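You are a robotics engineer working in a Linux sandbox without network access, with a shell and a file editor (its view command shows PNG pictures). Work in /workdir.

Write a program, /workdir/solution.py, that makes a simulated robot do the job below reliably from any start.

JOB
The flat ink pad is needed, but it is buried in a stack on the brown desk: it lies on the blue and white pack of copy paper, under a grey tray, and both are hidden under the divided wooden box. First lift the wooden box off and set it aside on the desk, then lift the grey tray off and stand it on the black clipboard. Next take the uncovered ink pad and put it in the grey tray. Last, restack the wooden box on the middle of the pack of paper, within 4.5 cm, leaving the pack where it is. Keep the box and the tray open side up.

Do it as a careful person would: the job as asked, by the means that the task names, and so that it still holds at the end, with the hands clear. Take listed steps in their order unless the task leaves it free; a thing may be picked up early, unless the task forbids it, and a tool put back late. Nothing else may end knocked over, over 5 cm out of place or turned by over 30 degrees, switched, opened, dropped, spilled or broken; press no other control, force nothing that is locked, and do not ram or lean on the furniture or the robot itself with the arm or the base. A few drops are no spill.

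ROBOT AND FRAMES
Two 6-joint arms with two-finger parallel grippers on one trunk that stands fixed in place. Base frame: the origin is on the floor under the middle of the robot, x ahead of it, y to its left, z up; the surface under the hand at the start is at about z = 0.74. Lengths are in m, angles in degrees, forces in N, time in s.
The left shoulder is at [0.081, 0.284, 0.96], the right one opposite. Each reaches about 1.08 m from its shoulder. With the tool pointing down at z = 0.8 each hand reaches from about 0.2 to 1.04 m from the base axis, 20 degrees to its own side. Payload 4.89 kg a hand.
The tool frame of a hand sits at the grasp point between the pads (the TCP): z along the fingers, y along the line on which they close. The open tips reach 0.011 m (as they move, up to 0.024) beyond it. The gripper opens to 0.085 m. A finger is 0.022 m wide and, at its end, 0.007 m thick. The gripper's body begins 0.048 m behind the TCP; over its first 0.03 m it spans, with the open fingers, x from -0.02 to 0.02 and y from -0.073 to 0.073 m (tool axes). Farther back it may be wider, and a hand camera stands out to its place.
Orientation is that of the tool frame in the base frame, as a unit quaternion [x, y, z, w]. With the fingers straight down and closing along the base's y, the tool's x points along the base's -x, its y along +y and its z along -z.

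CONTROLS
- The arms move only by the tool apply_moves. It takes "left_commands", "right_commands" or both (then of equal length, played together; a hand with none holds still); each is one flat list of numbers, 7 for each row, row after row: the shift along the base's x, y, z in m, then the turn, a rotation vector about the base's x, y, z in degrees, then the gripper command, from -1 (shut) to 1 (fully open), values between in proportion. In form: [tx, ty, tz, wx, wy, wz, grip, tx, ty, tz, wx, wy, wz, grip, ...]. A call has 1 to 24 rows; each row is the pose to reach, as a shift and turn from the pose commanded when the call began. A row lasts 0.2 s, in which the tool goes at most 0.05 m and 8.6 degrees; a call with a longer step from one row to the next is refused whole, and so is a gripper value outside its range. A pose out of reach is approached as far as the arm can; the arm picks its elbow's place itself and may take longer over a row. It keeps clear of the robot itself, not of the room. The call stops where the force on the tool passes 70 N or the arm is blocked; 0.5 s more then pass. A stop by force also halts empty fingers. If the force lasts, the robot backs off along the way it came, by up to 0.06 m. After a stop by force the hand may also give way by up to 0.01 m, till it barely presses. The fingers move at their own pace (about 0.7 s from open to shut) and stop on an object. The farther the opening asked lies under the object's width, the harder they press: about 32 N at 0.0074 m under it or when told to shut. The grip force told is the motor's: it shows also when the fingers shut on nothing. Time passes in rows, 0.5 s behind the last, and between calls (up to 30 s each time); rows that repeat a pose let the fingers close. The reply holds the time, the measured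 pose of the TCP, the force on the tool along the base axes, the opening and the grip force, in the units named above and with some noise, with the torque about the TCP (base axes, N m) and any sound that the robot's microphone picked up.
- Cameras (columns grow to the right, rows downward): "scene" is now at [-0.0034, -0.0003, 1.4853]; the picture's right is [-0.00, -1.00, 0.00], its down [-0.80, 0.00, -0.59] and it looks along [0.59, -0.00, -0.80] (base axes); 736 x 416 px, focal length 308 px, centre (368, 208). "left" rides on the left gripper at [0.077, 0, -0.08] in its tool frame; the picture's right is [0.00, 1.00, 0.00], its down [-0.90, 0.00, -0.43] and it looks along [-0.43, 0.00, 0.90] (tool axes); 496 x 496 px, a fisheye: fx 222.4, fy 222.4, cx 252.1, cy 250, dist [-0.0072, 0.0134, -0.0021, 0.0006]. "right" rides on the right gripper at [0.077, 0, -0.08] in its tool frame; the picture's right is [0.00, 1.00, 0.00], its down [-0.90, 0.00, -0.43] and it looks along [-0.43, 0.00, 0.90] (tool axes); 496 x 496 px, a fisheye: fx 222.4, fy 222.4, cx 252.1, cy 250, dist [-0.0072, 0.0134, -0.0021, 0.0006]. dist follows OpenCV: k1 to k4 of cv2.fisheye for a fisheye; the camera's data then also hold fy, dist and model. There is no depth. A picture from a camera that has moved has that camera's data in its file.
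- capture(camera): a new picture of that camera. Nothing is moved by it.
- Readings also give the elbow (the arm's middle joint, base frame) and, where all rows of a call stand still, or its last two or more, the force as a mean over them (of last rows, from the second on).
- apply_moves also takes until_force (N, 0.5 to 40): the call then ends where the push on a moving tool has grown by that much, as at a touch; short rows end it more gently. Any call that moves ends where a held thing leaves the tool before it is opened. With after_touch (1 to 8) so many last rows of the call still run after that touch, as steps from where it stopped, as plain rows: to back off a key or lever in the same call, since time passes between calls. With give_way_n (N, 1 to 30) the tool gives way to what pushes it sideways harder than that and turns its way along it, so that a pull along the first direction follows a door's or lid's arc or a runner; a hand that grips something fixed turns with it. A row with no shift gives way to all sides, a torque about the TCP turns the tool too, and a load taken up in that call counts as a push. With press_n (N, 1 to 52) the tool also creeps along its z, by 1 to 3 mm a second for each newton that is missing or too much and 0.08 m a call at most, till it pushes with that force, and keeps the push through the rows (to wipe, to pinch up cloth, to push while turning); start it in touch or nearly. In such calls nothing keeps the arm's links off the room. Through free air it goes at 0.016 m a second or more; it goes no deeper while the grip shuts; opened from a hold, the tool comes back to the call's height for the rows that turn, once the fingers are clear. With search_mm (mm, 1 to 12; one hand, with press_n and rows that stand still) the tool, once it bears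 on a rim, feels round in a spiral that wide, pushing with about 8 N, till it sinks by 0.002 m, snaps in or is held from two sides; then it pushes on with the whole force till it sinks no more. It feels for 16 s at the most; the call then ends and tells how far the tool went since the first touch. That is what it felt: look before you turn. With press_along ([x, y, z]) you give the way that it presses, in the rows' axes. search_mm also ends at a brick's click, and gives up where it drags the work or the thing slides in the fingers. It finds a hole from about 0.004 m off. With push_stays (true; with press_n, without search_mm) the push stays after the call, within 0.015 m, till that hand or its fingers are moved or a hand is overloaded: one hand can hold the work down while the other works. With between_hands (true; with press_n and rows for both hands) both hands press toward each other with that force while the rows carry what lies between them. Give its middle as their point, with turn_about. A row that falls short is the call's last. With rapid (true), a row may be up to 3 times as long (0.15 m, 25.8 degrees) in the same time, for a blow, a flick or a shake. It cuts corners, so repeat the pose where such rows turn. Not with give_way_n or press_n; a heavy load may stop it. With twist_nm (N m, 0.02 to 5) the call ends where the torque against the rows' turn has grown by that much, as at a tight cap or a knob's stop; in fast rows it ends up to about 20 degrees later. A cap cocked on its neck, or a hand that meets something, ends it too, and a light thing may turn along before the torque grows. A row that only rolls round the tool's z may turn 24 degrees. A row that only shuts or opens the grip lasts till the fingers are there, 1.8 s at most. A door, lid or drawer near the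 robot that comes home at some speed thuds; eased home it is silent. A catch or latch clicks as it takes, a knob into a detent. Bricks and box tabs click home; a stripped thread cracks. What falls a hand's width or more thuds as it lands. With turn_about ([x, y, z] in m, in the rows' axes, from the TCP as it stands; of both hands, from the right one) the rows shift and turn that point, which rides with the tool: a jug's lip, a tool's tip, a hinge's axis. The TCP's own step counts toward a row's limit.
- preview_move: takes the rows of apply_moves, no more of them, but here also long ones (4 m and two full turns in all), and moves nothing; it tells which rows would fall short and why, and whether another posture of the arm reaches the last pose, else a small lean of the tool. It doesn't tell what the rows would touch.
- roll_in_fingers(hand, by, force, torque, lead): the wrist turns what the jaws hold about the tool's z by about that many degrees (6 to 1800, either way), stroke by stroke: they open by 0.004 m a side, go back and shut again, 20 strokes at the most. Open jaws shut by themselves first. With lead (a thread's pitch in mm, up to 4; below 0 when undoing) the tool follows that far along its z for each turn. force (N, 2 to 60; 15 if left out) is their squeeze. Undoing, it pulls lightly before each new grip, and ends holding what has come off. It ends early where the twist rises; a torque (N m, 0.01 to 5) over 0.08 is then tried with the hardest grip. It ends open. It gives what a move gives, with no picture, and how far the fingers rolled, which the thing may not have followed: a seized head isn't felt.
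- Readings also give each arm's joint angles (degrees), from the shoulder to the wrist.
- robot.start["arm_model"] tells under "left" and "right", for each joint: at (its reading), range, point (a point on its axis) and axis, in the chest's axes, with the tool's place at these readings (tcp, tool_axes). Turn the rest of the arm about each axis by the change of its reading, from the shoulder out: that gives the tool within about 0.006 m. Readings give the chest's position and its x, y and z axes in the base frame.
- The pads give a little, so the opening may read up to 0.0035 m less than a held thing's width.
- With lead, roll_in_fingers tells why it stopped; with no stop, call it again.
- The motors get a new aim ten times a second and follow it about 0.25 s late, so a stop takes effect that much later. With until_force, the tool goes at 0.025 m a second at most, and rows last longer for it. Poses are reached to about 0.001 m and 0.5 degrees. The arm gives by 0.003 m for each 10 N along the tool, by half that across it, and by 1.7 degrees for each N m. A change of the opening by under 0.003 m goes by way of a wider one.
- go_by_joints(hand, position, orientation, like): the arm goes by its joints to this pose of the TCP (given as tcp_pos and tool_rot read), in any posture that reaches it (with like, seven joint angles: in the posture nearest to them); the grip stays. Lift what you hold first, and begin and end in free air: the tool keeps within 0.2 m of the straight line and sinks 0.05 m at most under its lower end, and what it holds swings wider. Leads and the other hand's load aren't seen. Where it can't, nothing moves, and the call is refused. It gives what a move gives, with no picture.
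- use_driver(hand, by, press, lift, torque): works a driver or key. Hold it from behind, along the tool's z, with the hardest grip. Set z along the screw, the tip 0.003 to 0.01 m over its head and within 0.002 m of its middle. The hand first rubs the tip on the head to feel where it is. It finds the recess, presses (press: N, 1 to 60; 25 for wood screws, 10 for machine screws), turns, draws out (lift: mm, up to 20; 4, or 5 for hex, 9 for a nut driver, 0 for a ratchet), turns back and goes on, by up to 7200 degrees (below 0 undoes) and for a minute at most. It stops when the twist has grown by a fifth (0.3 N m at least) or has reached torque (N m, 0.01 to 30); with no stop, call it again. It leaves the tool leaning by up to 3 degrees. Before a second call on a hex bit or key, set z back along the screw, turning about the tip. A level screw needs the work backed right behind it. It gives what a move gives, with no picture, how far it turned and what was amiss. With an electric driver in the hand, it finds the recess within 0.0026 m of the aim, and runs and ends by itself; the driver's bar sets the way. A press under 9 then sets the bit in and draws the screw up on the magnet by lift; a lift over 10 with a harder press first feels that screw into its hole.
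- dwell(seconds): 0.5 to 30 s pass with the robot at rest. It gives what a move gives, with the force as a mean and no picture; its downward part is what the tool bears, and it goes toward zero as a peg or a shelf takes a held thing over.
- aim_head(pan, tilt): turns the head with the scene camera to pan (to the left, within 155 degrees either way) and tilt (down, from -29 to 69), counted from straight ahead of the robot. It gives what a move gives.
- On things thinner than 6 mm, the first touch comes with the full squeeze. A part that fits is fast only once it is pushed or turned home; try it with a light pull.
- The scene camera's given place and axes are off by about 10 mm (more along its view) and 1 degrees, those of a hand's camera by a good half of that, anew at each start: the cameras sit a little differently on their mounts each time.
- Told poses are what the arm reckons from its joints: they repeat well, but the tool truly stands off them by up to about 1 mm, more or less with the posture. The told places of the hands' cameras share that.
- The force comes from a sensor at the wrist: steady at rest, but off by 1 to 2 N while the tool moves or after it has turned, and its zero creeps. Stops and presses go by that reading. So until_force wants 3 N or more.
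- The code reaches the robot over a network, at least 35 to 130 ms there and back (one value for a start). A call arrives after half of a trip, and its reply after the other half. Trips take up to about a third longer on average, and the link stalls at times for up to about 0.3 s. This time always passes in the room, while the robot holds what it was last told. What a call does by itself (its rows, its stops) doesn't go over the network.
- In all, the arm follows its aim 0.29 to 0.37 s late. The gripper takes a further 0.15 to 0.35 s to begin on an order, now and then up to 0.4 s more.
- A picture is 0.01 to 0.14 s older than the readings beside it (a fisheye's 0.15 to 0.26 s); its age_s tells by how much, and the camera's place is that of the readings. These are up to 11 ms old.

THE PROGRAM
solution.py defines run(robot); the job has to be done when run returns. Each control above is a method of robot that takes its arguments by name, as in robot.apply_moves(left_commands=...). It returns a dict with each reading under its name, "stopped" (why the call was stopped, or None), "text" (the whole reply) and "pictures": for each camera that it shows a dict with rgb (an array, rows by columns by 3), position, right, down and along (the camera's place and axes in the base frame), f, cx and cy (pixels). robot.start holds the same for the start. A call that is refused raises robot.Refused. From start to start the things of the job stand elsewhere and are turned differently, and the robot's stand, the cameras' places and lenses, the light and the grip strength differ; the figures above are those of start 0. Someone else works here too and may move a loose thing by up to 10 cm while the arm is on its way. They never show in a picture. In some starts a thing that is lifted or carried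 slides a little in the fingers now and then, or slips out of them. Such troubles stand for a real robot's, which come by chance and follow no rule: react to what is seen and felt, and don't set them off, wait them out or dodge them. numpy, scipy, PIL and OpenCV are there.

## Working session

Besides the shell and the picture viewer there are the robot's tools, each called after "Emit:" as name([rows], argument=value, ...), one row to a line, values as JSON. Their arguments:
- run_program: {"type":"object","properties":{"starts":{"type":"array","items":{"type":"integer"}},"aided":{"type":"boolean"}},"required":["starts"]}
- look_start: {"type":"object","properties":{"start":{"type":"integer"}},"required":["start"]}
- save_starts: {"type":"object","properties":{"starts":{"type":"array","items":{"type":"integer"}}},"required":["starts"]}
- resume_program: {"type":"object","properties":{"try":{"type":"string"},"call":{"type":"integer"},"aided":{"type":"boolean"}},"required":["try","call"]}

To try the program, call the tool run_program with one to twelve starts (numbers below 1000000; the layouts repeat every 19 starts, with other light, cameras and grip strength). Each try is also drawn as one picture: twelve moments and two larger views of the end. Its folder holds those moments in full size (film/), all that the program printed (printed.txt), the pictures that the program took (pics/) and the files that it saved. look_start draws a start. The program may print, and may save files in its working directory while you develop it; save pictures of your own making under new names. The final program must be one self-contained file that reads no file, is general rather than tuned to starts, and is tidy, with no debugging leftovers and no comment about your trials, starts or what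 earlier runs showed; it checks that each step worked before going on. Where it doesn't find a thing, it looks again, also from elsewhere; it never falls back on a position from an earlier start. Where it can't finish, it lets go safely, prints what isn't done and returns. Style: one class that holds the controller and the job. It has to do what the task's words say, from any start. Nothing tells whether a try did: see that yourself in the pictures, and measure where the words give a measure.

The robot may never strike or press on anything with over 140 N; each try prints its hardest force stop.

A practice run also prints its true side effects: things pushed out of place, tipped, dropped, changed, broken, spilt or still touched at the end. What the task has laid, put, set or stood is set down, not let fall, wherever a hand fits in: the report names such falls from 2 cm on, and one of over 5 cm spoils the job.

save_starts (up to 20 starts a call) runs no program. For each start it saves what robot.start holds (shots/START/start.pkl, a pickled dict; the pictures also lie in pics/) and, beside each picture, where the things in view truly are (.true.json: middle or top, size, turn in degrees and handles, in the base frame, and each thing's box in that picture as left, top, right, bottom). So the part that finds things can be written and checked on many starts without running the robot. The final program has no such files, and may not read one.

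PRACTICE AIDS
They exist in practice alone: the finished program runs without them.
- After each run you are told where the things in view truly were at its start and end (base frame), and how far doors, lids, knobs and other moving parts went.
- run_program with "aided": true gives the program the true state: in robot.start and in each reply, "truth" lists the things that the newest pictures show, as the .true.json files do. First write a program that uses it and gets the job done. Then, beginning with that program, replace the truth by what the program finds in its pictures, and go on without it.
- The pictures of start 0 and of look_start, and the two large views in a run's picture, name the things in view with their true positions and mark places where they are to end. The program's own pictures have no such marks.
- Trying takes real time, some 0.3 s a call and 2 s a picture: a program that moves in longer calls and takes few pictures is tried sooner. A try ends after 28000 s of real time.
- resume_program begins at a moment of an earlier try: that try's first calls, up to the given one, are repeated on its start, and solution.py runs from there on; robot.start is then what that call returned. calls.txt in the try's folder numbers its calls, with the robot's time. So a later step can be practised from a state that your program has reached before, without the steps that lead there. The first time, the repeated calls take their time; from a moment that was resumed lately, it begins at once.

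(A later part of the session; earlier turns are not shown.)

View /workdir/v/sc0.png

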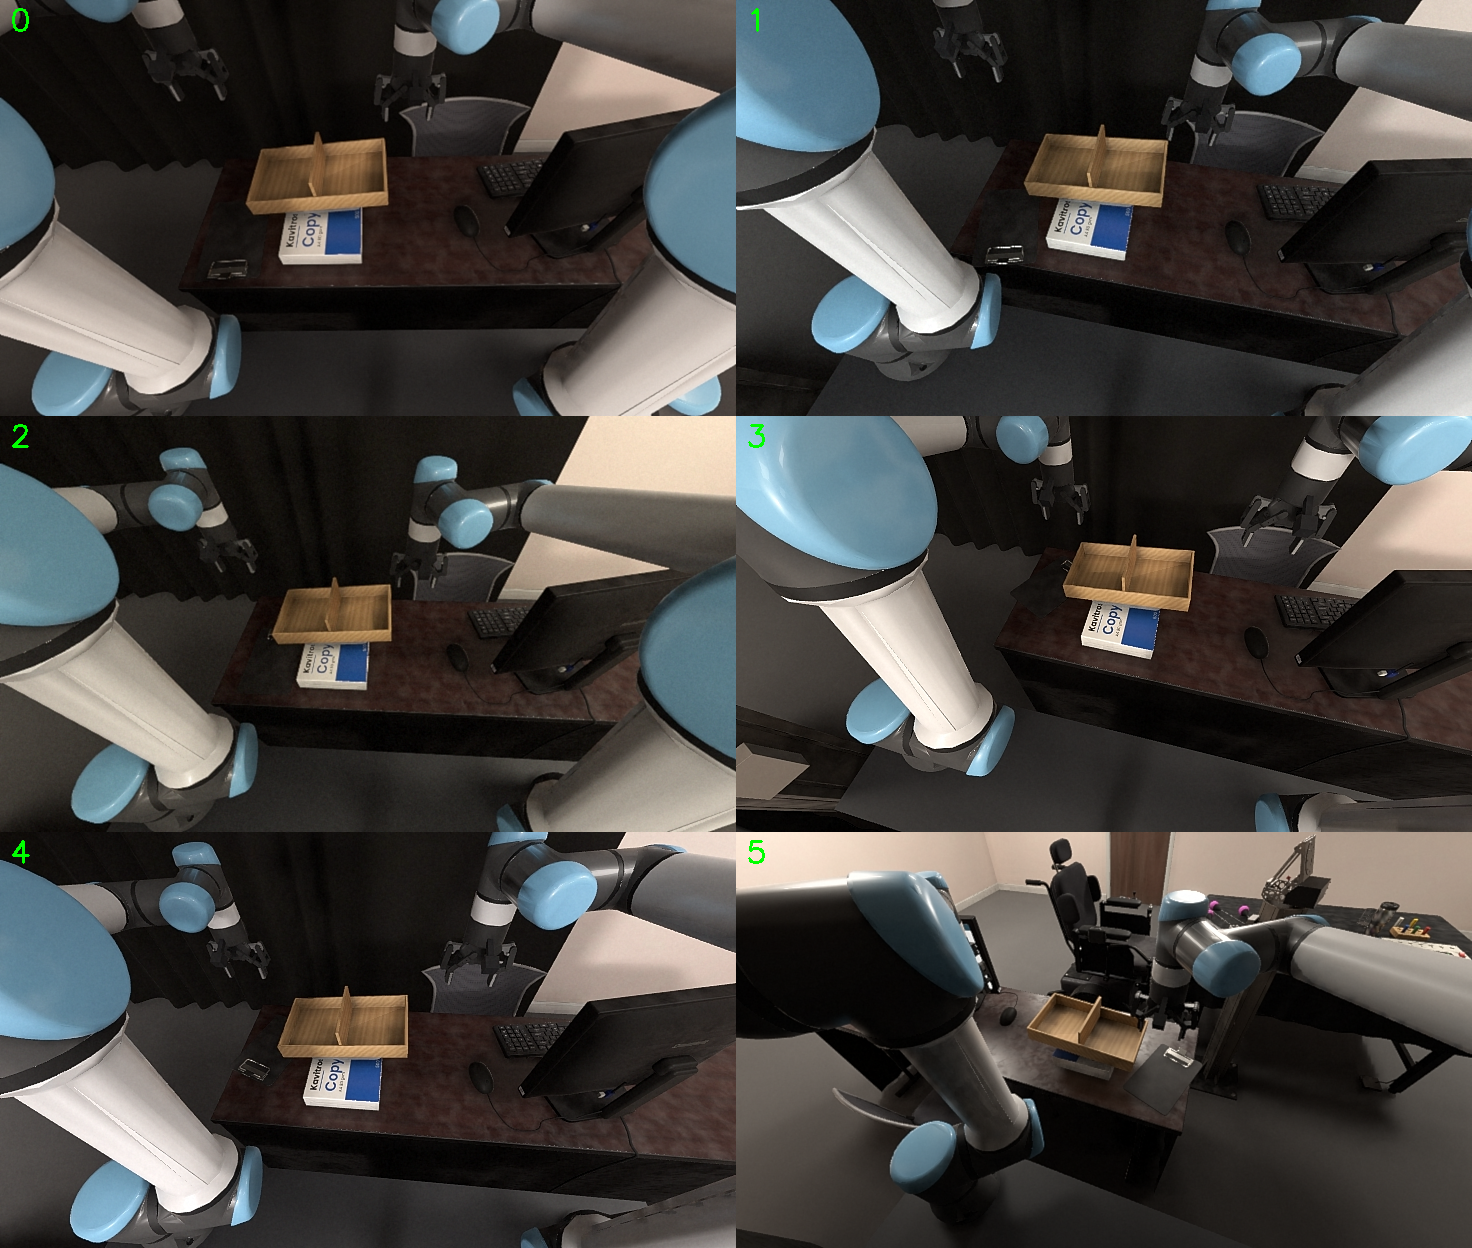

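View /workdir/v/sc6.png

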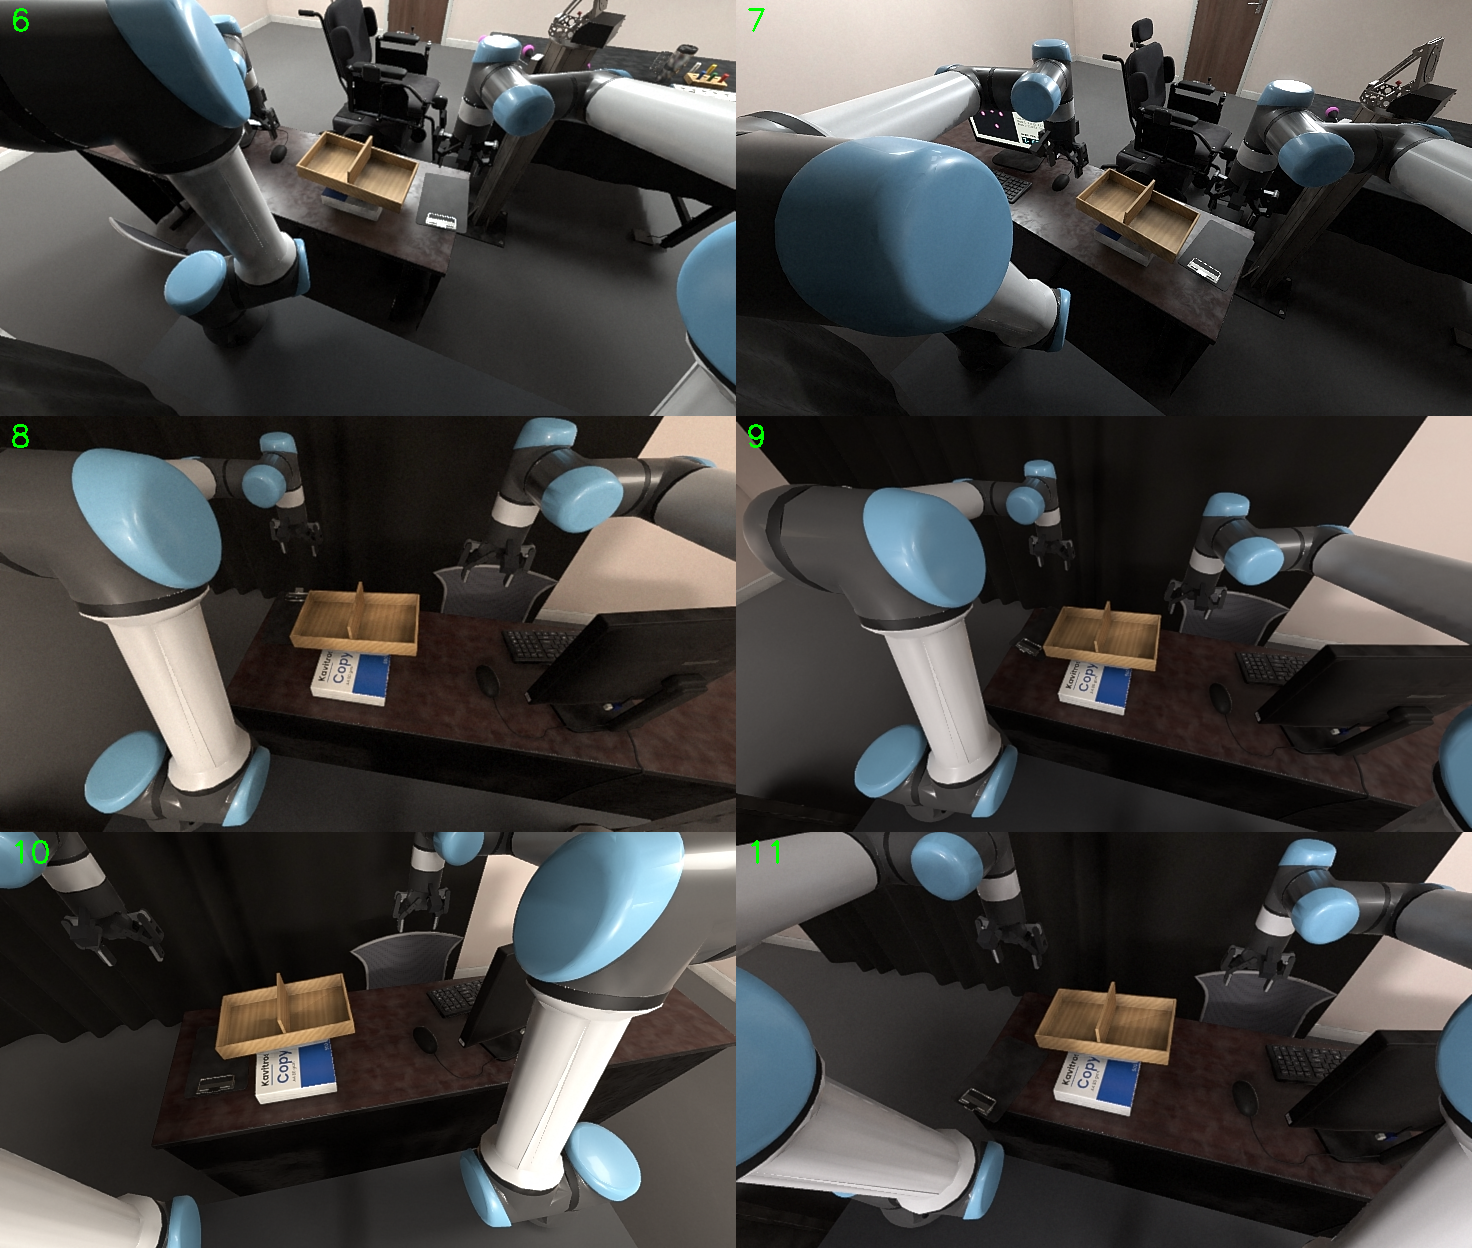

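View /workdir/v/sc12.png

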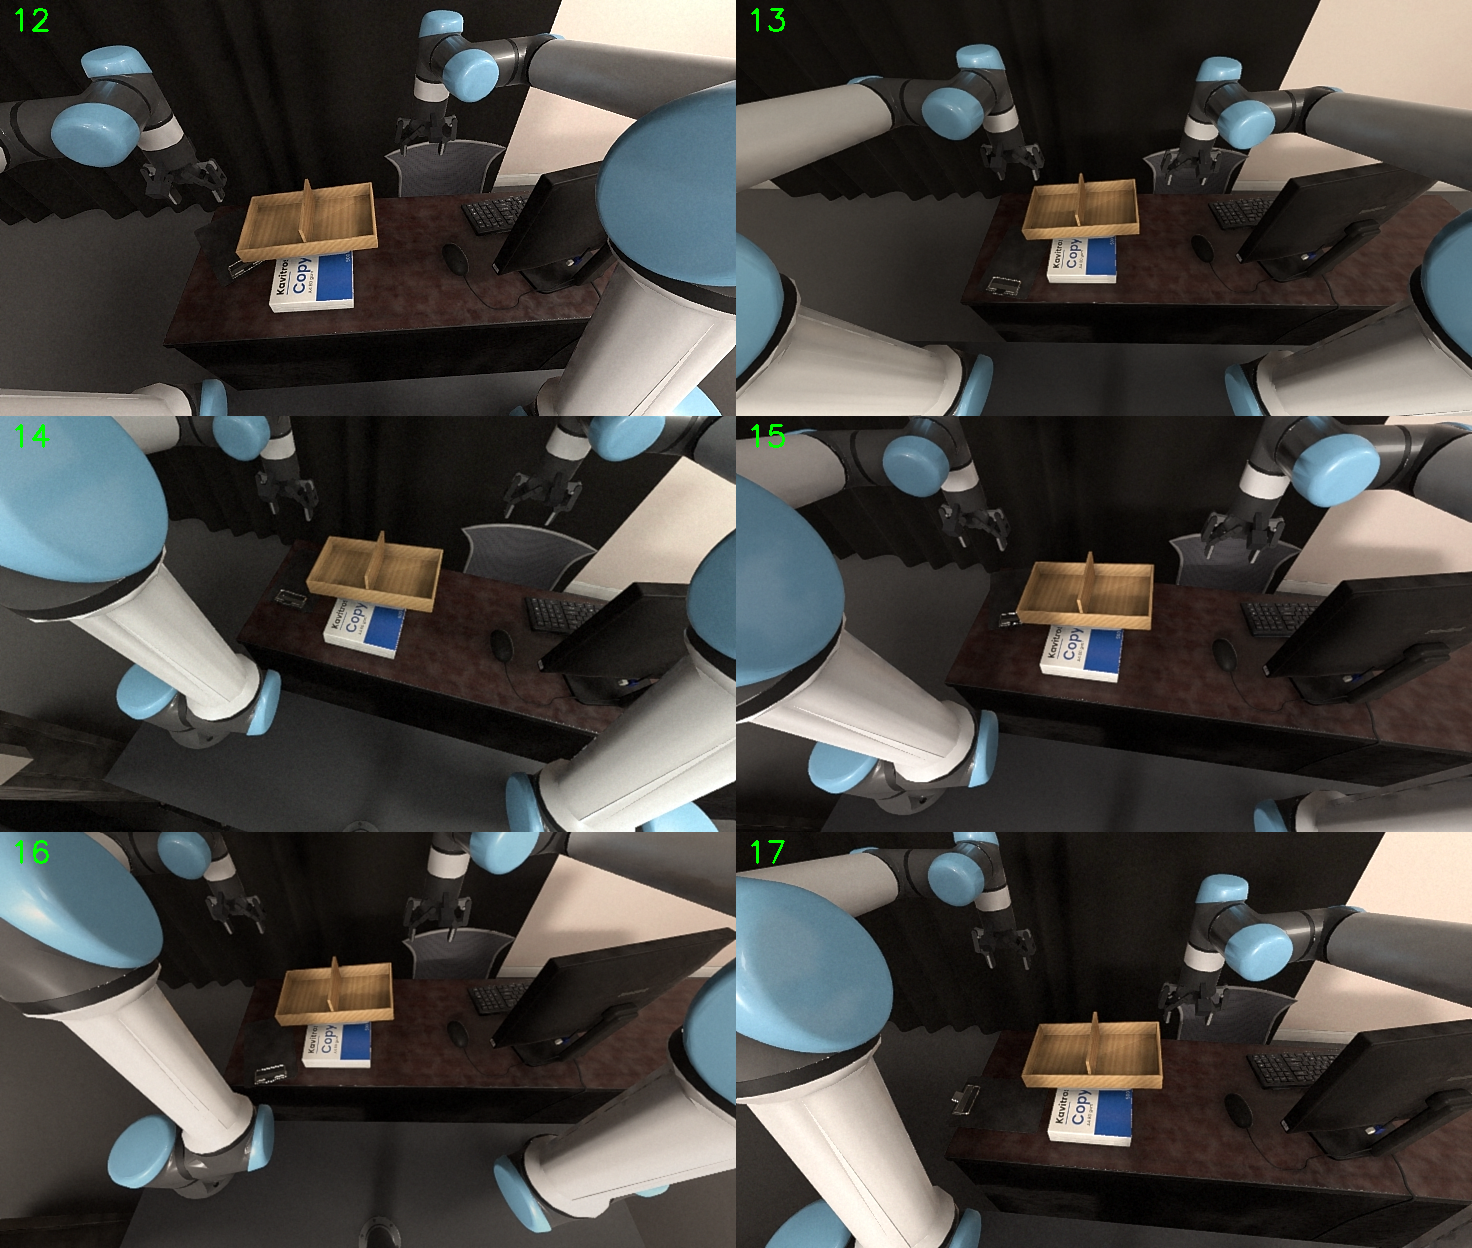

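```bash
cd /workdir; python3 -c "
import json,pickle
for s in range(19):
    th={}
    for c in ['scene','left','right']:
        for t in json.load(open(f'shots/{s}/pics/000_{c}.true.json'))['things']: th[t['name']]=t
    d=pickle.load(open(f'shots/{s}/start.pkl','rb'))
    print('==',s,d['left_tcp_pos'],d['right_tcp_pos'],d['head pan, tilt'],d['chest position'],d['pictures']['scene']['f'])
    for n,t in sorted(th.items()): print('   ',n,t['centre'],t.get('size'),t.get('yaw'),t.get('tilt'),t.get('foot_top_z'))
"
```

```text
== 0 [0.5798, 0.3644, 1.1065] [0.5539, -0.0857, 1.0636] [-0.2, 53.6] [0.0001, -0.0001, 0.9602] 307.9
    ball tray [0.55, 0.132, 0.825] [0.16, 0.22, 0.035] 0.0 6 [0.797, 0.854]
    brown desk [0.52, -0.415, 0.37] [1.83, 0.47, 0.74] -90.0 0 [0.0, 0.74]
    clipboard [0.437, 0.384, 0.746] [0.26, 0.17, 0.013] -176.0 0 [0.74, 0.752]
    clipboard clip [0.336, 0.377, 0.751] None None None None
    computer mouse [0.479, -0.278, 0.758] [0.06, 0.108, 0.037] -78.0 0 [0.74, 0.777]
    computer power button [0.427, -0.385, 0.817] None None None None
    divided box [0.555, 0.137, 0.892] [0.2, 0.36, 0.098] 0.0 6 [0.825, 0.958]
    ream of paper [0.5, 0.13, 0.766] [0.3, 0.212, 0.052] 0.0 0 [0.74, 0.792]
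== 1 [0.5869, 0.4235, 1.0894] [0.5546, -0.0829, 1.0128] [11.1, 53.4] [-0.0001, 0.0001, 0.9599] 301.9
    ball tray [0.55, 0.132, 0.825] [0.16, 0.22, 0.035] 0.0 6 [0.797, 0.854]
    brown desk [0.52, -0.415, 0.37] [1.83, 0.47, 0.74] -90.0 0 [0.0, 0.74]
    clipboard [0.402, 0.369, 0.746] [0.26, 0.17, 0.013] -165.0 0 [0.74, 0.752]
    clipboard clip [0.305, 0.342, 0.751] None None None None
    computer mouse [0.479, -0.278, 0.758] [0.06, 0.108, 0.037] -78.0 0 [0.74, 0.777]
    computer power button [0.427, -0.385, 0.817] None None None None
    divided box [0.555, 0.137, 0.892] [0.2, 0.36, 0.098] 0.0 6 [0.825, 0.958]
    ream of paper [0.5, 0.13, 0.766] [0.3, 0.212, 0.052] 0.0 0 [0.74, 0.792]
== 2 [0.5995, 0.4217, 1.0094] [0.5501, -0.1066, 1.0113] [4.0, 50.2] [-0.0, -0.0001, 0.9602] 251.3
    ball tray [0.55, 0.132, 0.825] [0.16, 0.22, 0.035] 0.0 6 [0.797, 0.854]
    brown desk [0.52, -0.415, 0.37] [1.83, 0.47, 0.74] -90.0 0 [0.0, 0.74]
    clipboard [0.451, 0.347, 0.746] [0.26, 0.17, 0.013] 0.0 0 [0.74, 0.752]
    clipboard clip [0.552, 0.347, 0.751] None None None None
    computer mouse [0.479, -0.278, 0.758] [0.06, 0.108, 0.037] -78.0 0 [0.74, 0.777]
    computer power button [0.427, -0.385, 0.817] None None None None
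    divided box [0.555, 0.137, 0.892] [0.2, 0.36, 0.098] 0.0 6 [0.825, 0.958]
    mouse cord [0.358, -0.41, 0.751] None None None None
    ream of paper [0.5, 0.13, 0.766] [0.3, 0.212, 0.052] 0.0 0 [0.74, 0.792]
== 3 [0.6165, 0.2809, 1.0236] [0.5215, -0.2044, 1.1014] [13.1, 55.2] [-0.0, -0.0, 0.96] 281.7
    ball tray [0.6, 0.082, 0.825] [0.16, 0.22, 0.035] 0.0 6 [0.797, 0.854]
    brown desk [0.57, -0.465, 0.37] [1.83, 0.47, 0.74] -90.0 0 [0.0, 0.74]
    clipboard [0.615, 0.353, 0.746] [0.26, 0.17, 0.013] -28.0 0 [0.74, 0.752]
    clipboard clip [0.704, 0.305, 0.751] None None None None
    computer mouse [0.529, -0.328, 0.758] [0.06, 0.108, 0.037] -78.0 0 [0.74, 0.777]
    computer screen [0.492, -0.62, 0.964] None None None None
    divided box [0.605, 0.087, 0.892] [0.2, 0.36, 0.098] 0.0 6 [0.825, 0.958]
    mouse cord [0.408, -0.46, 0.751] None None None None
    ream of paper [0.55, 0.08, 0.766] [0.3, 0.212, 0.052] 0.0 0 [0.74, 0.792]
== 4 [0.6018, 0.4055, 1.0096] [0.5348, -0.1686, 1.0703] [3.1, 51.5] [0.0001, 0.0, 0.96] 278.0
    ball tray [0.55, 0.132, 0.825] [0.16, 0.22, 0.035] 0.0 6 [0.797, 0.854]
    brown desk [0.52, -0.415, 0.37] [1.83, 0.47, 0.74] -90.0 0 [0.0, 0.74]
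    clipboard [0.551, 0.391, 0.746] [0.26, 0.17, 0.013] 159.0 0 [0.74, 0.752]
    clipboard clip [0.456, 0.427, 0.751] None None None None
    computer mouse [0.479, -0.278, 0.758] [0.06, 0.108, 0.037] -78.0 0 [0.74, 0.777]
    computer power button [0.427, -0.385, 0.817] None None None None
    computer screen [0.442, -0.57, 0.964] None None None None
    divided box [0.555, 0.137, 0.892] [0.2, 0.36, 0.098] 0.0 6 [0.825, 0.958]
    mouse cord [0.358, -0.41, 0.751] None None None None
    ream of paper [0.5, 0.13, 0.766] [0.3, 0.212, 0.052] 0.0 0 [0.74, 0.792]
== 5 [0.4902, 0.6377, 1.0368] [0.469, 0.0719, 1.0518] [19.9, 46.5] [-0.0001, 0.0, 0.9599] 269.1
    brown desk [0.63, 0.865, 0.37] [1.83, 0.47, 0.74] 90.0 0 [0.0, 0.74]
    clipboard [0.58, 0.042, 0.746] [0.26, 0.17, 0.013] -20.0 0 [0.74, 0.752]
    clipboard clip [0.675, 0.007, 0.751] None None None None
    computer mouse [0.671, 0.728, 0.758] [0.06, 0.108, 0.037] 102.0 0 [0.74, 0.777]
    computer power button [0.723, 0.835, 0.817] None None None None
    computer screen [0.708, 1.02, 0.964] None None None None
    divided box [0.595, 0.313, 0.892] [0.2, 0.36, 0.098] -180.0 6 [0.825, 0.958]
    ream of paper [0.65, 0.32, 0.766] [0.3, 0.212, 0.052] 180.0 0 [0.74, 0.792]
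== 6 [0.5037, 0.5981, 0.9991] [0.5602, 0.0121, 1.0079] [21.4, 51.6] [-0.0001, -0.0, 0.9599] 269.5
    brown desk [0.63, 0.865, 0.37] [1.83, 0.47, 0.74] 90.0 0 [0.0, 0.74]
    clipboard [0.679, 0.02, 0.746] [0.26, 0.17, 0.013] -173.0 0 [0.74, 0.752]
    clipboard clip [0.579, 0.008, 0.751] None None None None
    computer mouse [0.671, 0.728, 0.758] [0.06, 0.108, 0.037] 102.0 0 [0.74, 0.777]
    divided box [0.595, 0.313, 0.892] [0.2, 0.36, 0.098] -180.0 6 [0.825, 0.958]
    ream of paper [0.65, 0.32, 0.766] [0.3, 0.212, 0.052] 180.0 0 [0.74, 0.792]
== 7 [0.445, 0.4757, 1.065] [0.5577, 0.0535, 1.0375] [33.3, 45.1] [0.0, 0.0, 0.96] 271.2
    brown desk [0.63, 0.865, 0.37] [1.83, 0.47, 0.74] 90.0 0 [0.0, 0.74]
    clipboard [0.692, 0.042, 0.746] [0.26, 0.17, 0.013] 174.0 0 [0.74, 0.752]
    clipboard clip [0.592, 0.054, 0.751] None None None None
    divided box [0.595, 0.313, 0.892] [0.2, 0.36, 0.098] -180.0 6 [0.825, 0.958]
    ream of paper [0.65, 0.32, 0.766] [0.3, 0.212, 0.052] 180.0 0 [0.74, 0.792]
== 8 [0.6852, 0.3341, 1.0077] [0.5335, -0.1717, 1.0882] [9.3, 48.8] [0.0, 0.0001, 0.96] 277.6
    ball tray [0.55, 0.132, 0.825] [0.16, 0.22, 0.035] 0.0 6 [0.797, 0.854]
    brown desk [0.52, -0.415, 0.37] [1.83, 0.47, 0.74] -90.0 0 [0.0, 0.74]
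    clipboard [0.646, 0.397, 0.746] [0.26, 0.17, 0.013] 6.0 0 [0.74, 0.752]
    clipboard clip [0.746, 0.408, 0.751] None None None None
    computer mouse [0.479, -0.278, 0.758] [0.06, 0.108, 0.037] -78.0 0 [0.74, 0.777]
    computer power button [0.427, -0.385, 0.817] None None None None
    computer screen [0.442, -0.57, 0.964] None None None None
    divided box [0.555, 0.137, 0.892] [0.2, 0.36, 0.098] 0.0 6 [0.825, 0.958]
    mouse cord [0.358, -0.41, 0.751] None None None None
    ream of paper [0.5, 0.13, 0.766] [0.3, 0.212, 0.052] 0.0 0 [0.74, 0.792]
== 9 [0.6867, 0.342, 1.032] [0.5509, -0.1037, 1.037] [12.9, 45.4] [0.0, 0.0, 0.9601] 249.0
    ball tray [0.55, 0.132, 0.825] [0.16, 0.22, 0.035] 0.0 6 [0.797, 0.854]
    brown desk [0.52, -0.415, 0.37] [1.83, 0.47, 0.74] -90.0 0 [0.0, 0.74]
    clipboard [0.629, 0.396, 0.746] [0.26, 0.17, 0.013] 162.0 0 [0.74, 0.752]
    clipboard clip [0.532, 0.427, 0.751] None None None None
    computer mouse [0.479, -0.278, 0.758] [0.06, 0.108, 0.037] -78.0 0 [0.74, 0.777]
    computer power button [0.427, -0.385, 0.817] None None None None
    divided box [0.555, 0.137, 0.892] [0.2, 0.36, 0.098] 0.0 6 [0.825, 0.958]
    ream of paper [0.5, 0.13, 0.766] [0.3, 0.212, 0.052] 0.0 0 [0.74, 0.792]
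== 10 [0.5946, 0.3513, 1.1009] [0.6847, -0.2994, 1.0574] [-11.4, 51.4] [0.0, 0.0001, 0.96] 293.5
    ball tray [0.6, 0.082, 0.825] [0.16, 0.22, 0.035] 0.0 6 [0.797, 0.854]
    brown desk [0.57, -0.465, 0.37] [1.83, 0.47, 0.74] -90.0 0 [0.0, 0.74]
    clipboard [0.585, 0.306, 0.746] [0.26, 0.17, 0.013] 180.0 0 [0.74, 0.752]
    clipboard clip [0.484, 0.307, 0.751] None None None None
    computer mouse [0.529, -0.328, 0.758] [0.06, 0.108, 0.037] -78.0 0 [0.74, 0.777]
    computer power button [0.477, -0.435, 0.817] None None None None
    computer screen [0.492, -0.62, 0.964] None None None None
    divided box [0.605, 0.087, 0.892] [0.2, 0.36, 0.098] 0.0 6 [0.825, 0.958]
    mouse cord [0.408, -0.46, 0.751] None None None None
    ream of paper [0.55, 0.08, 0.766] [0.3, 0.212, 0.052] 0.0 0 [0.74, 0.792]
== 11 [0.5011, 0.3333, 1.0843] [0.634, -0.1967, 1.0148] [13.5, 50.8] [-0.0, 0.0001, 0.9598] 297.0
    ball tray [0.55, 0.132, 0.825] [0.16, 0.22, 0.035] 0.0 6 [0.797, 0.854]
    brown desk [0.52, -0.415, 0.37] [1.83, 0.47, 0.74] -90.0 0 [0.0, 0.74]
    clipboard [0.39, 0.418, 0.746] [0.26, 0.17, 0.013] 167.0 0 [0.74, 0.752]
    clipboard clip [0.291, 0.44, 0.751] None None None None
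    computer mouse [0.479, -0.278, 0.758] [0.06, 0.108, 0.037] -78.0 0 [0.74, 0.777]
    computer power button [0.427, -0.385, 0.817] None None None None
    computer screen [0.442, -0.57, 0.964] None None None None
    divided box [0.555, 0.137, 0.892] [0.2, 0.36, 0.098] 0.0 6 [0.825, 0.958]
    mouse cord [0.358, -0.41, 0.751] None None None None
    ream of paper [0.5, 0.13, 0.766] [0.3, 0.212, 0.052] 0.0 0 [0.74, 0.792]
== 12 [0.4894, 0.3481, 1.0412] [0.6179, -0.1704, 1.0406] [-3.7, 47.4] [-0.0001, 0.0, 0.9599] 296.1
    ball tray [0.55, 0.132, 0.825] [0.16, 0.22, 0.035] 0.0 6 [0.797, 0.854]
    brown desk [0.52, -0.415, 0.37] [1.83, 0.47, 0.74] -90.0 0 [0.0, 0.74]
    clipboard [0.585, 0.396, 0.746] [0.26, 0.17, 0.013] -144.0 0 [0.74, 0.752]
    clipboard clip [0.502, 0.337, 0.751] None None None None
    computer mouse [0.479, -0.278, 0.758] [0.06, 0.108, 0.037] -78.0 0 [0.74, 0.777]
    computer power button [0.427, -0.385, 0.817] None None None None
    computer screen [0.442, -0.57, 0.964] None None None None
    divided box [0.555, 0.137, 0.892] [0.2, 0.36, 0.098] 0.0 6 [0.825, 0.958]
    ream of paper [0.5, 0.13, 0.766] [0.3, 0.212, 0.052] 0.0 0 [0.74, 0.792]
== 13 [0.5069, 0.2393, 1.0541] [0.5184, -0.2126, 1.0281] [0.8, 47.1] [-0.0001, -0.0, 0.96] 254.6
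    ball tray [0.55, 0.082, 0.825] [0.16, 0.22, 0.035] 0.0 6 [0.797, 0.854]
    brown desk [0.52, -0.465, 0.37] [1.83, 0.47, 0.74] -90.0 0 [0.0, 0.74]
    clipboard [0.436, 0.307, 0.746] [0.26, 0.17, 0.013] 170.0 0 [0.74, 0.752]
    clipboard clip [0.336, 0.324, 0.751] None None None None
    computer mouse [0.479, -0.328, 0.758] [0.06, 0.108, 0.037] -78.0 0 [0.74, 0.777]
    computer power button [0.427, -0.435, 0.817] None None None None
    computer screen [0.442, -0.62, 0.964] None None None None
    divided box [0.555, 0.087, 0.892] [0.2, 0.36, 0.098] 0.0 6 [0.825, 0.958]
    mouse cord [0.358, -0.46, 0.751] None None None None
    ream of paper [0.5, 0.08, 0.766] [0.3, 0.212, 0.052] 0.0 0 [0.74, 0.792]
== 14 [0.5519, 0.3671, 1.0231] [0.6559, -0.2117, 1.0601] [15.6, 57.4] [0.0001, -0.0001, 0.9601] 282.5
    ball tray [0.55, 0.132, 0.825] [0.16, 0.22, 0.035] 0.0 6 [0.797, 0.854]
    brown desk [0.52, -0.415, 0.37] [1.83, 0.47, 0.74] -90.0 0 [0.0, 0.74]
    clipboard [0.571, 0.389, 0.746] [0.26, 0.17, 0.013] 176.0 0 [0.74, 0.752]
    clipboard clip [0.47, 0.396, 0.751] None None None None
    computer mouse [0.479, -0.278, 0.758] [0.06, 0.108, 0.037] -78.0 0 [0.74, 0.777]
    computer power button [0.427, -0.385, 0.817] None None None None
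    computer screen [0.442, -0.57, 0.964] None None None None
    divided box [0.555, 0.137, 0.892] [0.2, 0.36, 0.098] 0.0 6 [0.825, 0.958]
    ream of paper [0.5, 0.13, 0.766] [0.3, 0.212, 0.052] 0.0 0 [0.74, 0.792]
== 15 [0.5339, 0.3828, 1.0313] [0.5276, -0.1885, 1.0698] [8.3, 52.7] [-0.0, 0.0, 0.96] 294.1
    ball tray [0.55, 0.132, 0.825] [0.16, 0.22, 0.035] 0.0 6 [0.797, 0.854]
    brown desk [0.52, -0.415, 0.37] [1.83, 0.47, 0.74] -90.0 0 [0.0, 0.74]
    clipboard [0.62, 0.401, 0.746] [0.26, 0.17, 0.013] -161.0 0 [0.74, 0.752]
    clipboard clip [0.524, 0.369, 0.751] None None None None
    computer mouse [0.479, -0.278, 0.758] [0.06, 0.108, 0.037] -78.0 0 [0.74, 0.777]
    computer power button [0.427, -0.385, 0.817] None None None None
    computer screen [0.442, -0.57, 0.964] None None None None
    divided box [0.555, 0.137, 0.892] [0.2, 0.36, 0.098] 0.0 6 [0.825, 0.958]
    mouse cord [0.358, -0.41, 0.751] None None None None
    ream of paper [0.5, 0.13, 0.766] [0.3, 0.212, 0.052] 0.0 0 [0.74, 0.792]
== 16 [0.6649, 0.3947, 1.029] [0.546, -0.1276, 1.0862] [0.2, 58.0] [0.0, 0.0, 0.9599] 252.0
    ball tray [0.55, 0.132, 0.825] [0.16, 0.22, 0.035] 0.0 6 [0.797, 0.854]
    brown desk [0.52, -0.415, 0.37] [1.83, 0.47, 0.74] -90.0 0 [0.0, 0.74]
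    clipboard [0.42, 0.369, 0.746] [0.26, 0.17, 0.013] -165.0 0 [0.74, 0.752]
    clipboard clip [0.322, 0.342, 0.751] None None None None
    computer mouse [0.479, -0.278, 0.758] [0.06, 0.108, 0.037] -78.0 0 [0.74, 0.777]
    computer power button [0.427, -0.385, 0.817] None None None None
    divided box [0.555, 0.137, 0.892] [0.2, 0.36, 0.098] 0.0 6 [0.825, 0.958]
    ream of paper [0.5, 0.13, 0.766] [0.3, 0.212, 0.052] 0.0 0 [0.74, 0.792]
== 17 [0.6684, 0.3148, 1.072] [0.5432, -0.1389, 1.0249] [4.4, 45.7] [-0.0002, 0.0, 0.9599] 294.0
    ball tray [0.55, 0.082, 0.825] [0.16, 0.22, 0.035] 0.0 6 [0.797, 0.854]
    brown desk [0.52, -0.465, 0.37] [1.83, 0.47, 0.74] -90.0 0 [0.0, 0.74]
    clipboard [0.451, 0.353, 0.746] [0.26, 0.17, 0.013] 89.0 0 [0.74, 0.752]
    clipboard clip [0.452, 0.454, 0.751] None None None None
    computer mouse [0.479, -0.328, 0.758] [0.06, 0.108, 0.037] -78.0 0 [0.74, 0.777]
    computer power button [0.427, -0.435, 0.817] None None None None
    divided box [0.555, 0.087, 0.892] [0.2, 0.36, 0.098] 0.0 6 [0.825, 0.958]
    ream of paper [0.5, 0.08, 0.766] [0.3, 0.212, 0.052] 0.0 0 [0.74, 0.792]
== 18 [0.6198, 0.3134, 1.0163] [0.5693, -0.194, 1.028] [1.0, 53.8] [0.0001, 0.0001, 0.96] 284.9
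    ball tray [0.6, 0.082, 0.825] [0.16, 0.22, 0.035] 0.0 6 [0.797, 0.854]
    brown desk [0.57, -0.465, 0.37] [1.83, 0.47, 0.74] -90.0 0 [0.0, 0.74]
    clipboard [0.485, 0.34, 0.746] [0.26, 0.17, 0.013] -30.0 0 [0.74, 0.752]
    clipboard clip [0.573, 0.29, 0.751] None None None None
    computer mouse [0.529, -0.328, 0.758] [0.06, 0.108, 0.037] -78.0 0 [0.74, 0.777]
    computer power button [0.477, -0.435, 0.817] None None None None
    computer screen [0.492, -0.62, 0.964] None None None None
    divided box [0.605, 0.087, 0.892] [0.2, 0.36, 0.098] 0.0 6 [0.825, 0.958]
    mouse cord [0.408, -0.46, 0.751] None None None None
    ream of paper [0.55, 0.08, 0.766] [0.3, 0.212, 0.052] 0.0 0 [0.74, 0.792]
```

```bash
cd /workdir; python3 -c "
import pickle,numpy as np,cv2
for name,ss in [('a',[0,2,5]),('b',[6,7,11]),('c',[8,12,17])]:
  rows=[]
  for c in ['left','right']:
    ims=[]
    for s in ss:
        d=pickle.load(open(f'shots/{s}/start.pkl','rb'))
        im=d['pictures'][c]['rgb'][:,:,::-1].copy()
        cv2.putText(im,str(s)+c,(10,30),0,1,(0,255,0),2)
        ims.append(im)
    rows.append(np.hstack(ims))
  cv2.imwrite(f'v/h{name}.png',np.vstack(rows))
"
```

```text
(no output)
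```

View /workdir/v/ha.png

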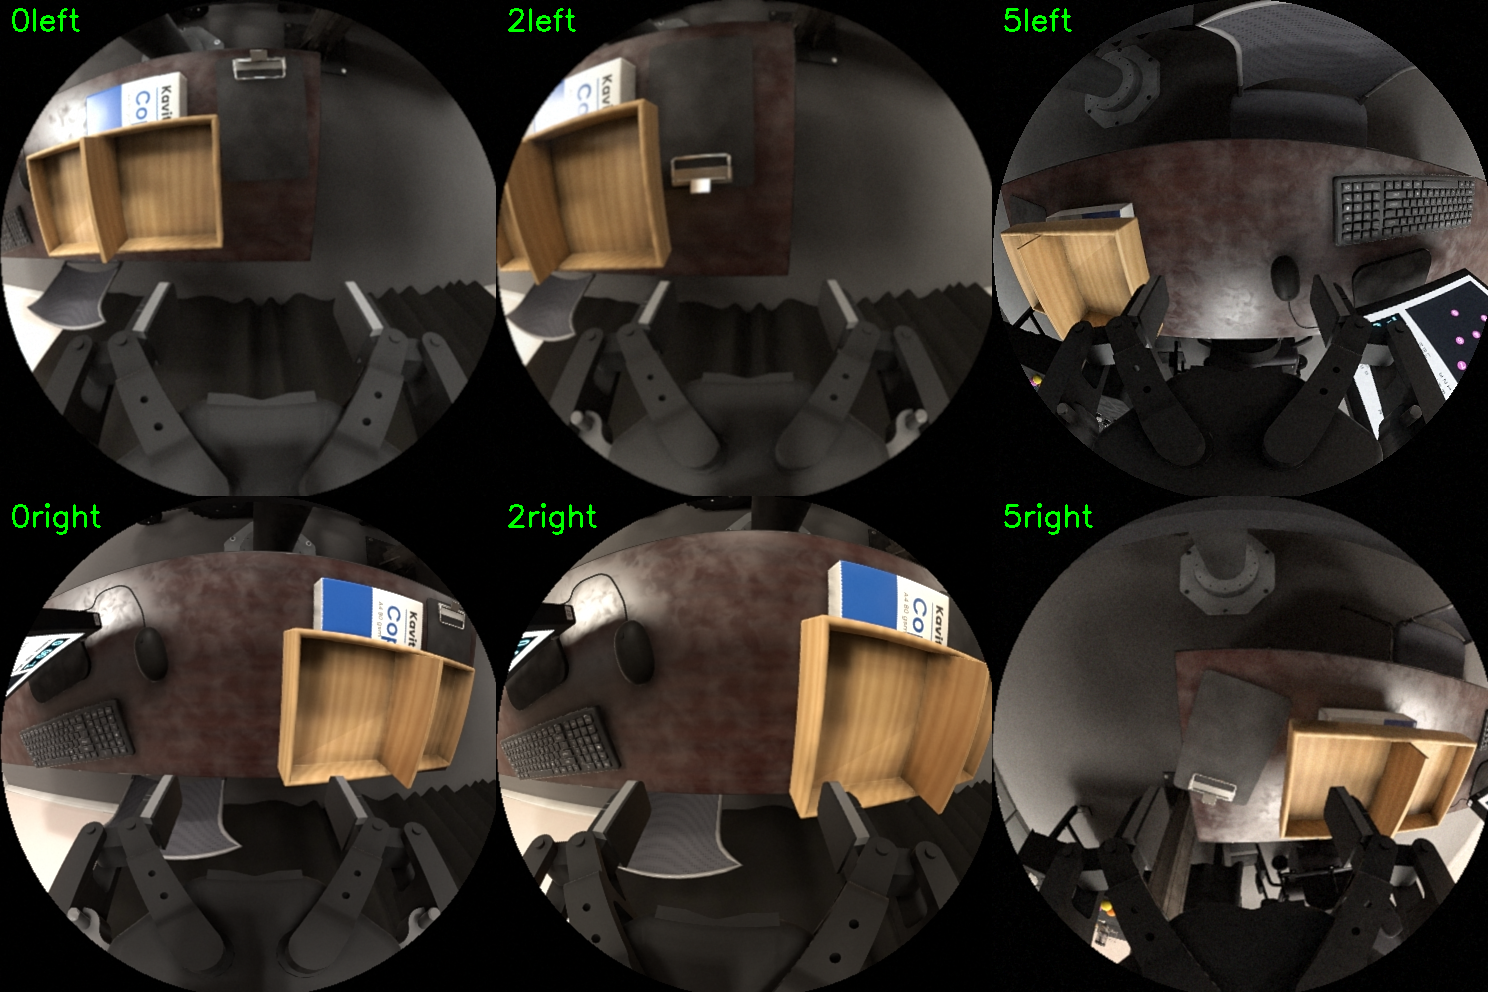

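View /workdir/v/hb.png

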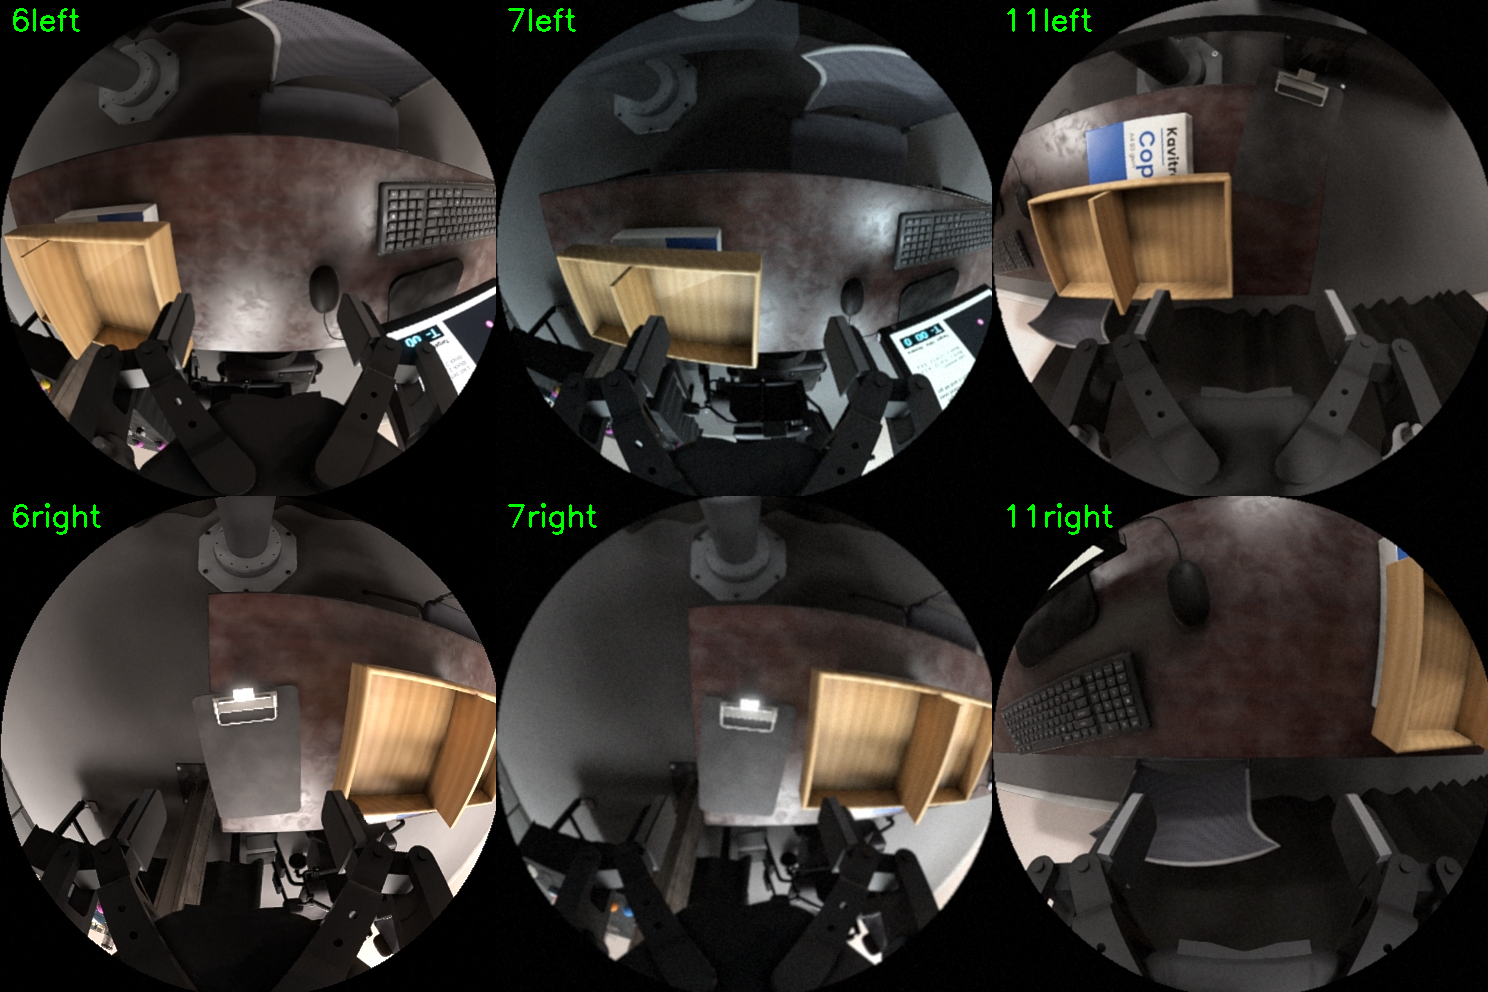

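Emit:
look_start(start=5)

```text
t: 0.0
left_tcp_pos: [0.4902, 0.6377, 1.0368]
left_tool_rot: [-0.001, 1.0, 0.0, 0.0]
left_wrist_force: [0.0, 0.0, 0.0]
left_moment: [0.0, 0.0, 0.0]
left_grip_width: 0.0852
left_grasp_force: 0.0
left_joint angles: [-42.9, -1.9, 0.0, 107.6, 105.7, 90.0, -42.9]
left_elbow: [0.054, 0.405, 1.385]
right_tcp_pos: [0.469, 0.0719, 1.0518]
right_tool_rot: [0.0, 1.0, 0.001, 0.001]
right_wrist_force: [0.0, 0.0, 0.0]
right_moment: [0.0, 0.0, 0.0]
right_grip_width: 0.0852
right_grasp_force: 0.1
right_joint angles: [38.2, 19.1, 0.0, 80.9, 100.1, 90.0, 38.2]
right_elbow: [0.165, -0.3287, 1.3619]
chest position: [-0.0001, 0.0, 0.9599]
chest axes: [[1.0, 0.0, 0.0], [0.0, 1.0, 0.0], [0.0, 0.0, 1.0]]
head pan, tilt: [19.9, 46.5]
pictures: runs/002_start5/pics/000_scene.png, runs/002_start5/pics/000_right.png, runs/002_start5/pics/000_left.png
```

```bash
cd /workdir; python3 -c "
import cv2,numpy as np
a=cv2.imread('runs/002_start5/pics/000_scene.png');cv2.imwrite('v/t.png',cv2.resize(a,None,fx=2,fy=2,interpolation=cv2.INTER_CUBIC))"
```

```text
(no output)
```

View /workdir/v/t.png

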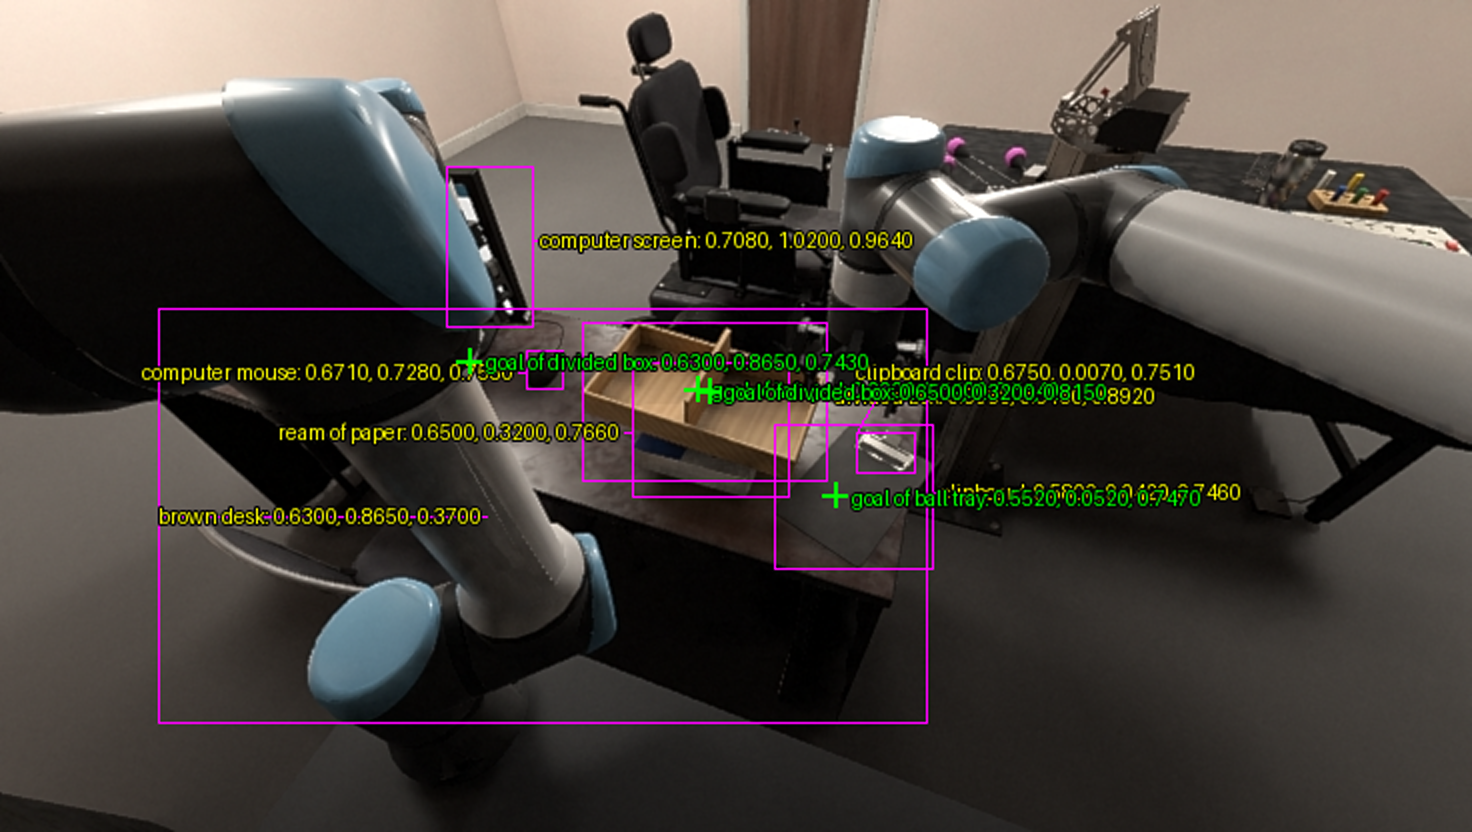

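```bash
cd /workdir; mkdir -p dev; cat > dev/base.py <<'EOF'
import numpy as np, cv2, pickle, json
from scipy.spatial.transform import Rotation as Rot
DOWN = Rot.from_quat([0,1,0,0])
def down(yaw, pitch=0):
    return Rot.from_euler('z', yaw, degrees=True)*Rot.from_euler('y', pitch, degrees=True)*DOWN
class B:
    def __init__(s, robot):
        s.robot=robot; s.st=robot.start; s.grip={'left':1.,'right':1.}; s.truth={}; s.note(s.st); s.shots=[]
    def note(s, r):
        for t in (r.get('truth') or []) if not isinstance(r.get('truth'),dict) else r['truth'].get('things',[]):
            s.truth[t['name']]=t
        if 'left_tcp_pos' in r: s.st=r
        return r
    def pose(s,h): return np.array(s.st[h+'_tcp_pos']), Rot.from_quat(s.st[h+'_tool_rot'])
    def move(s,h,p=None,R=None,g=None,step=0.04,**kw):
        p0,R0=s.pose(h); p=p0 if p is None else np.array(p,float); R=R0 if R is None else R
        if g is not None: s.grip[h]=g
        while True:
            p0,R0=s.pose(h); d=p-p0; w=(R*R0.inv()).as_rotvec(degrees=True)
            n=max(1,int(np.ceil(max(np.linalg.norm(d)/step,np.linalg.norm(w)/8))))
            rows=[[*(d*k/n),*(w*k/n),s.grip[h]] for k in range(1,min(n,24)+1)]
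            r=s.note(s.robot.apply_moves(**{h+'_commands':[float(x) for q in rows for x in q]},**kw))
            if n<=24 or r['stopped']: break
        print(h,'t',r['t'],'pos',r[h+'_tcp_pos'],'err',np.round(p-s.pose(h)[0],4),'F',r[h+'_wrist_force'],'M',r[h+'_moment'],'w',r[h+'_grip_width'],r[h+'_grasp_force'],r['stopped'],list(r['pictures']))
        return r
    def snap(s,c,tag=''):
        r=s.note(s.robot.capture(camera=c)); s.shots.append((tag,c,r['pictures'][c],dict(s.truth),{k:v for k,v in s.st.items() if k not in('pictures','text','truth')})); return r
    def save(s): pickle.dump(s.shots,open('shots.pkl','wb'))
EOF
cat dev/base.py > solution.py; cat >> solution.py <<'EOF'
def run(robot):
    b=B(robot); print(robot.start.get('truth'))
    c=np.array(b.truth['divided box']['centre'])
    r=b.move('left',[0.45,0.55,1.1]); print(r['text']); print(r.keys())
    b.move('right',[0.55,-0.15,0.93],down(90,-25)); r=b.snap('right'); print(r['text']); print(r.keys())
    b.move('right',[0.55,-0.1,1.05],down(0))
    b.move('right',[0.36,0.13,0.98],down(0,-10)); b.snap('right')
    b.move('right',[0.36,0.13,1.05],down(0,0))
    b.move('right',[c[0],c[1],1.05],down(0,25)); b.snap('right')
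    b.move('right',[c[0],c[1],1.0],down(0)); b.snap('right')
    b.move('right',[c[0],c[1],1.0],down(90)); b.snap('right')
    print(b.truth)
    b.save()
EOF
```

```text
(no output)
```

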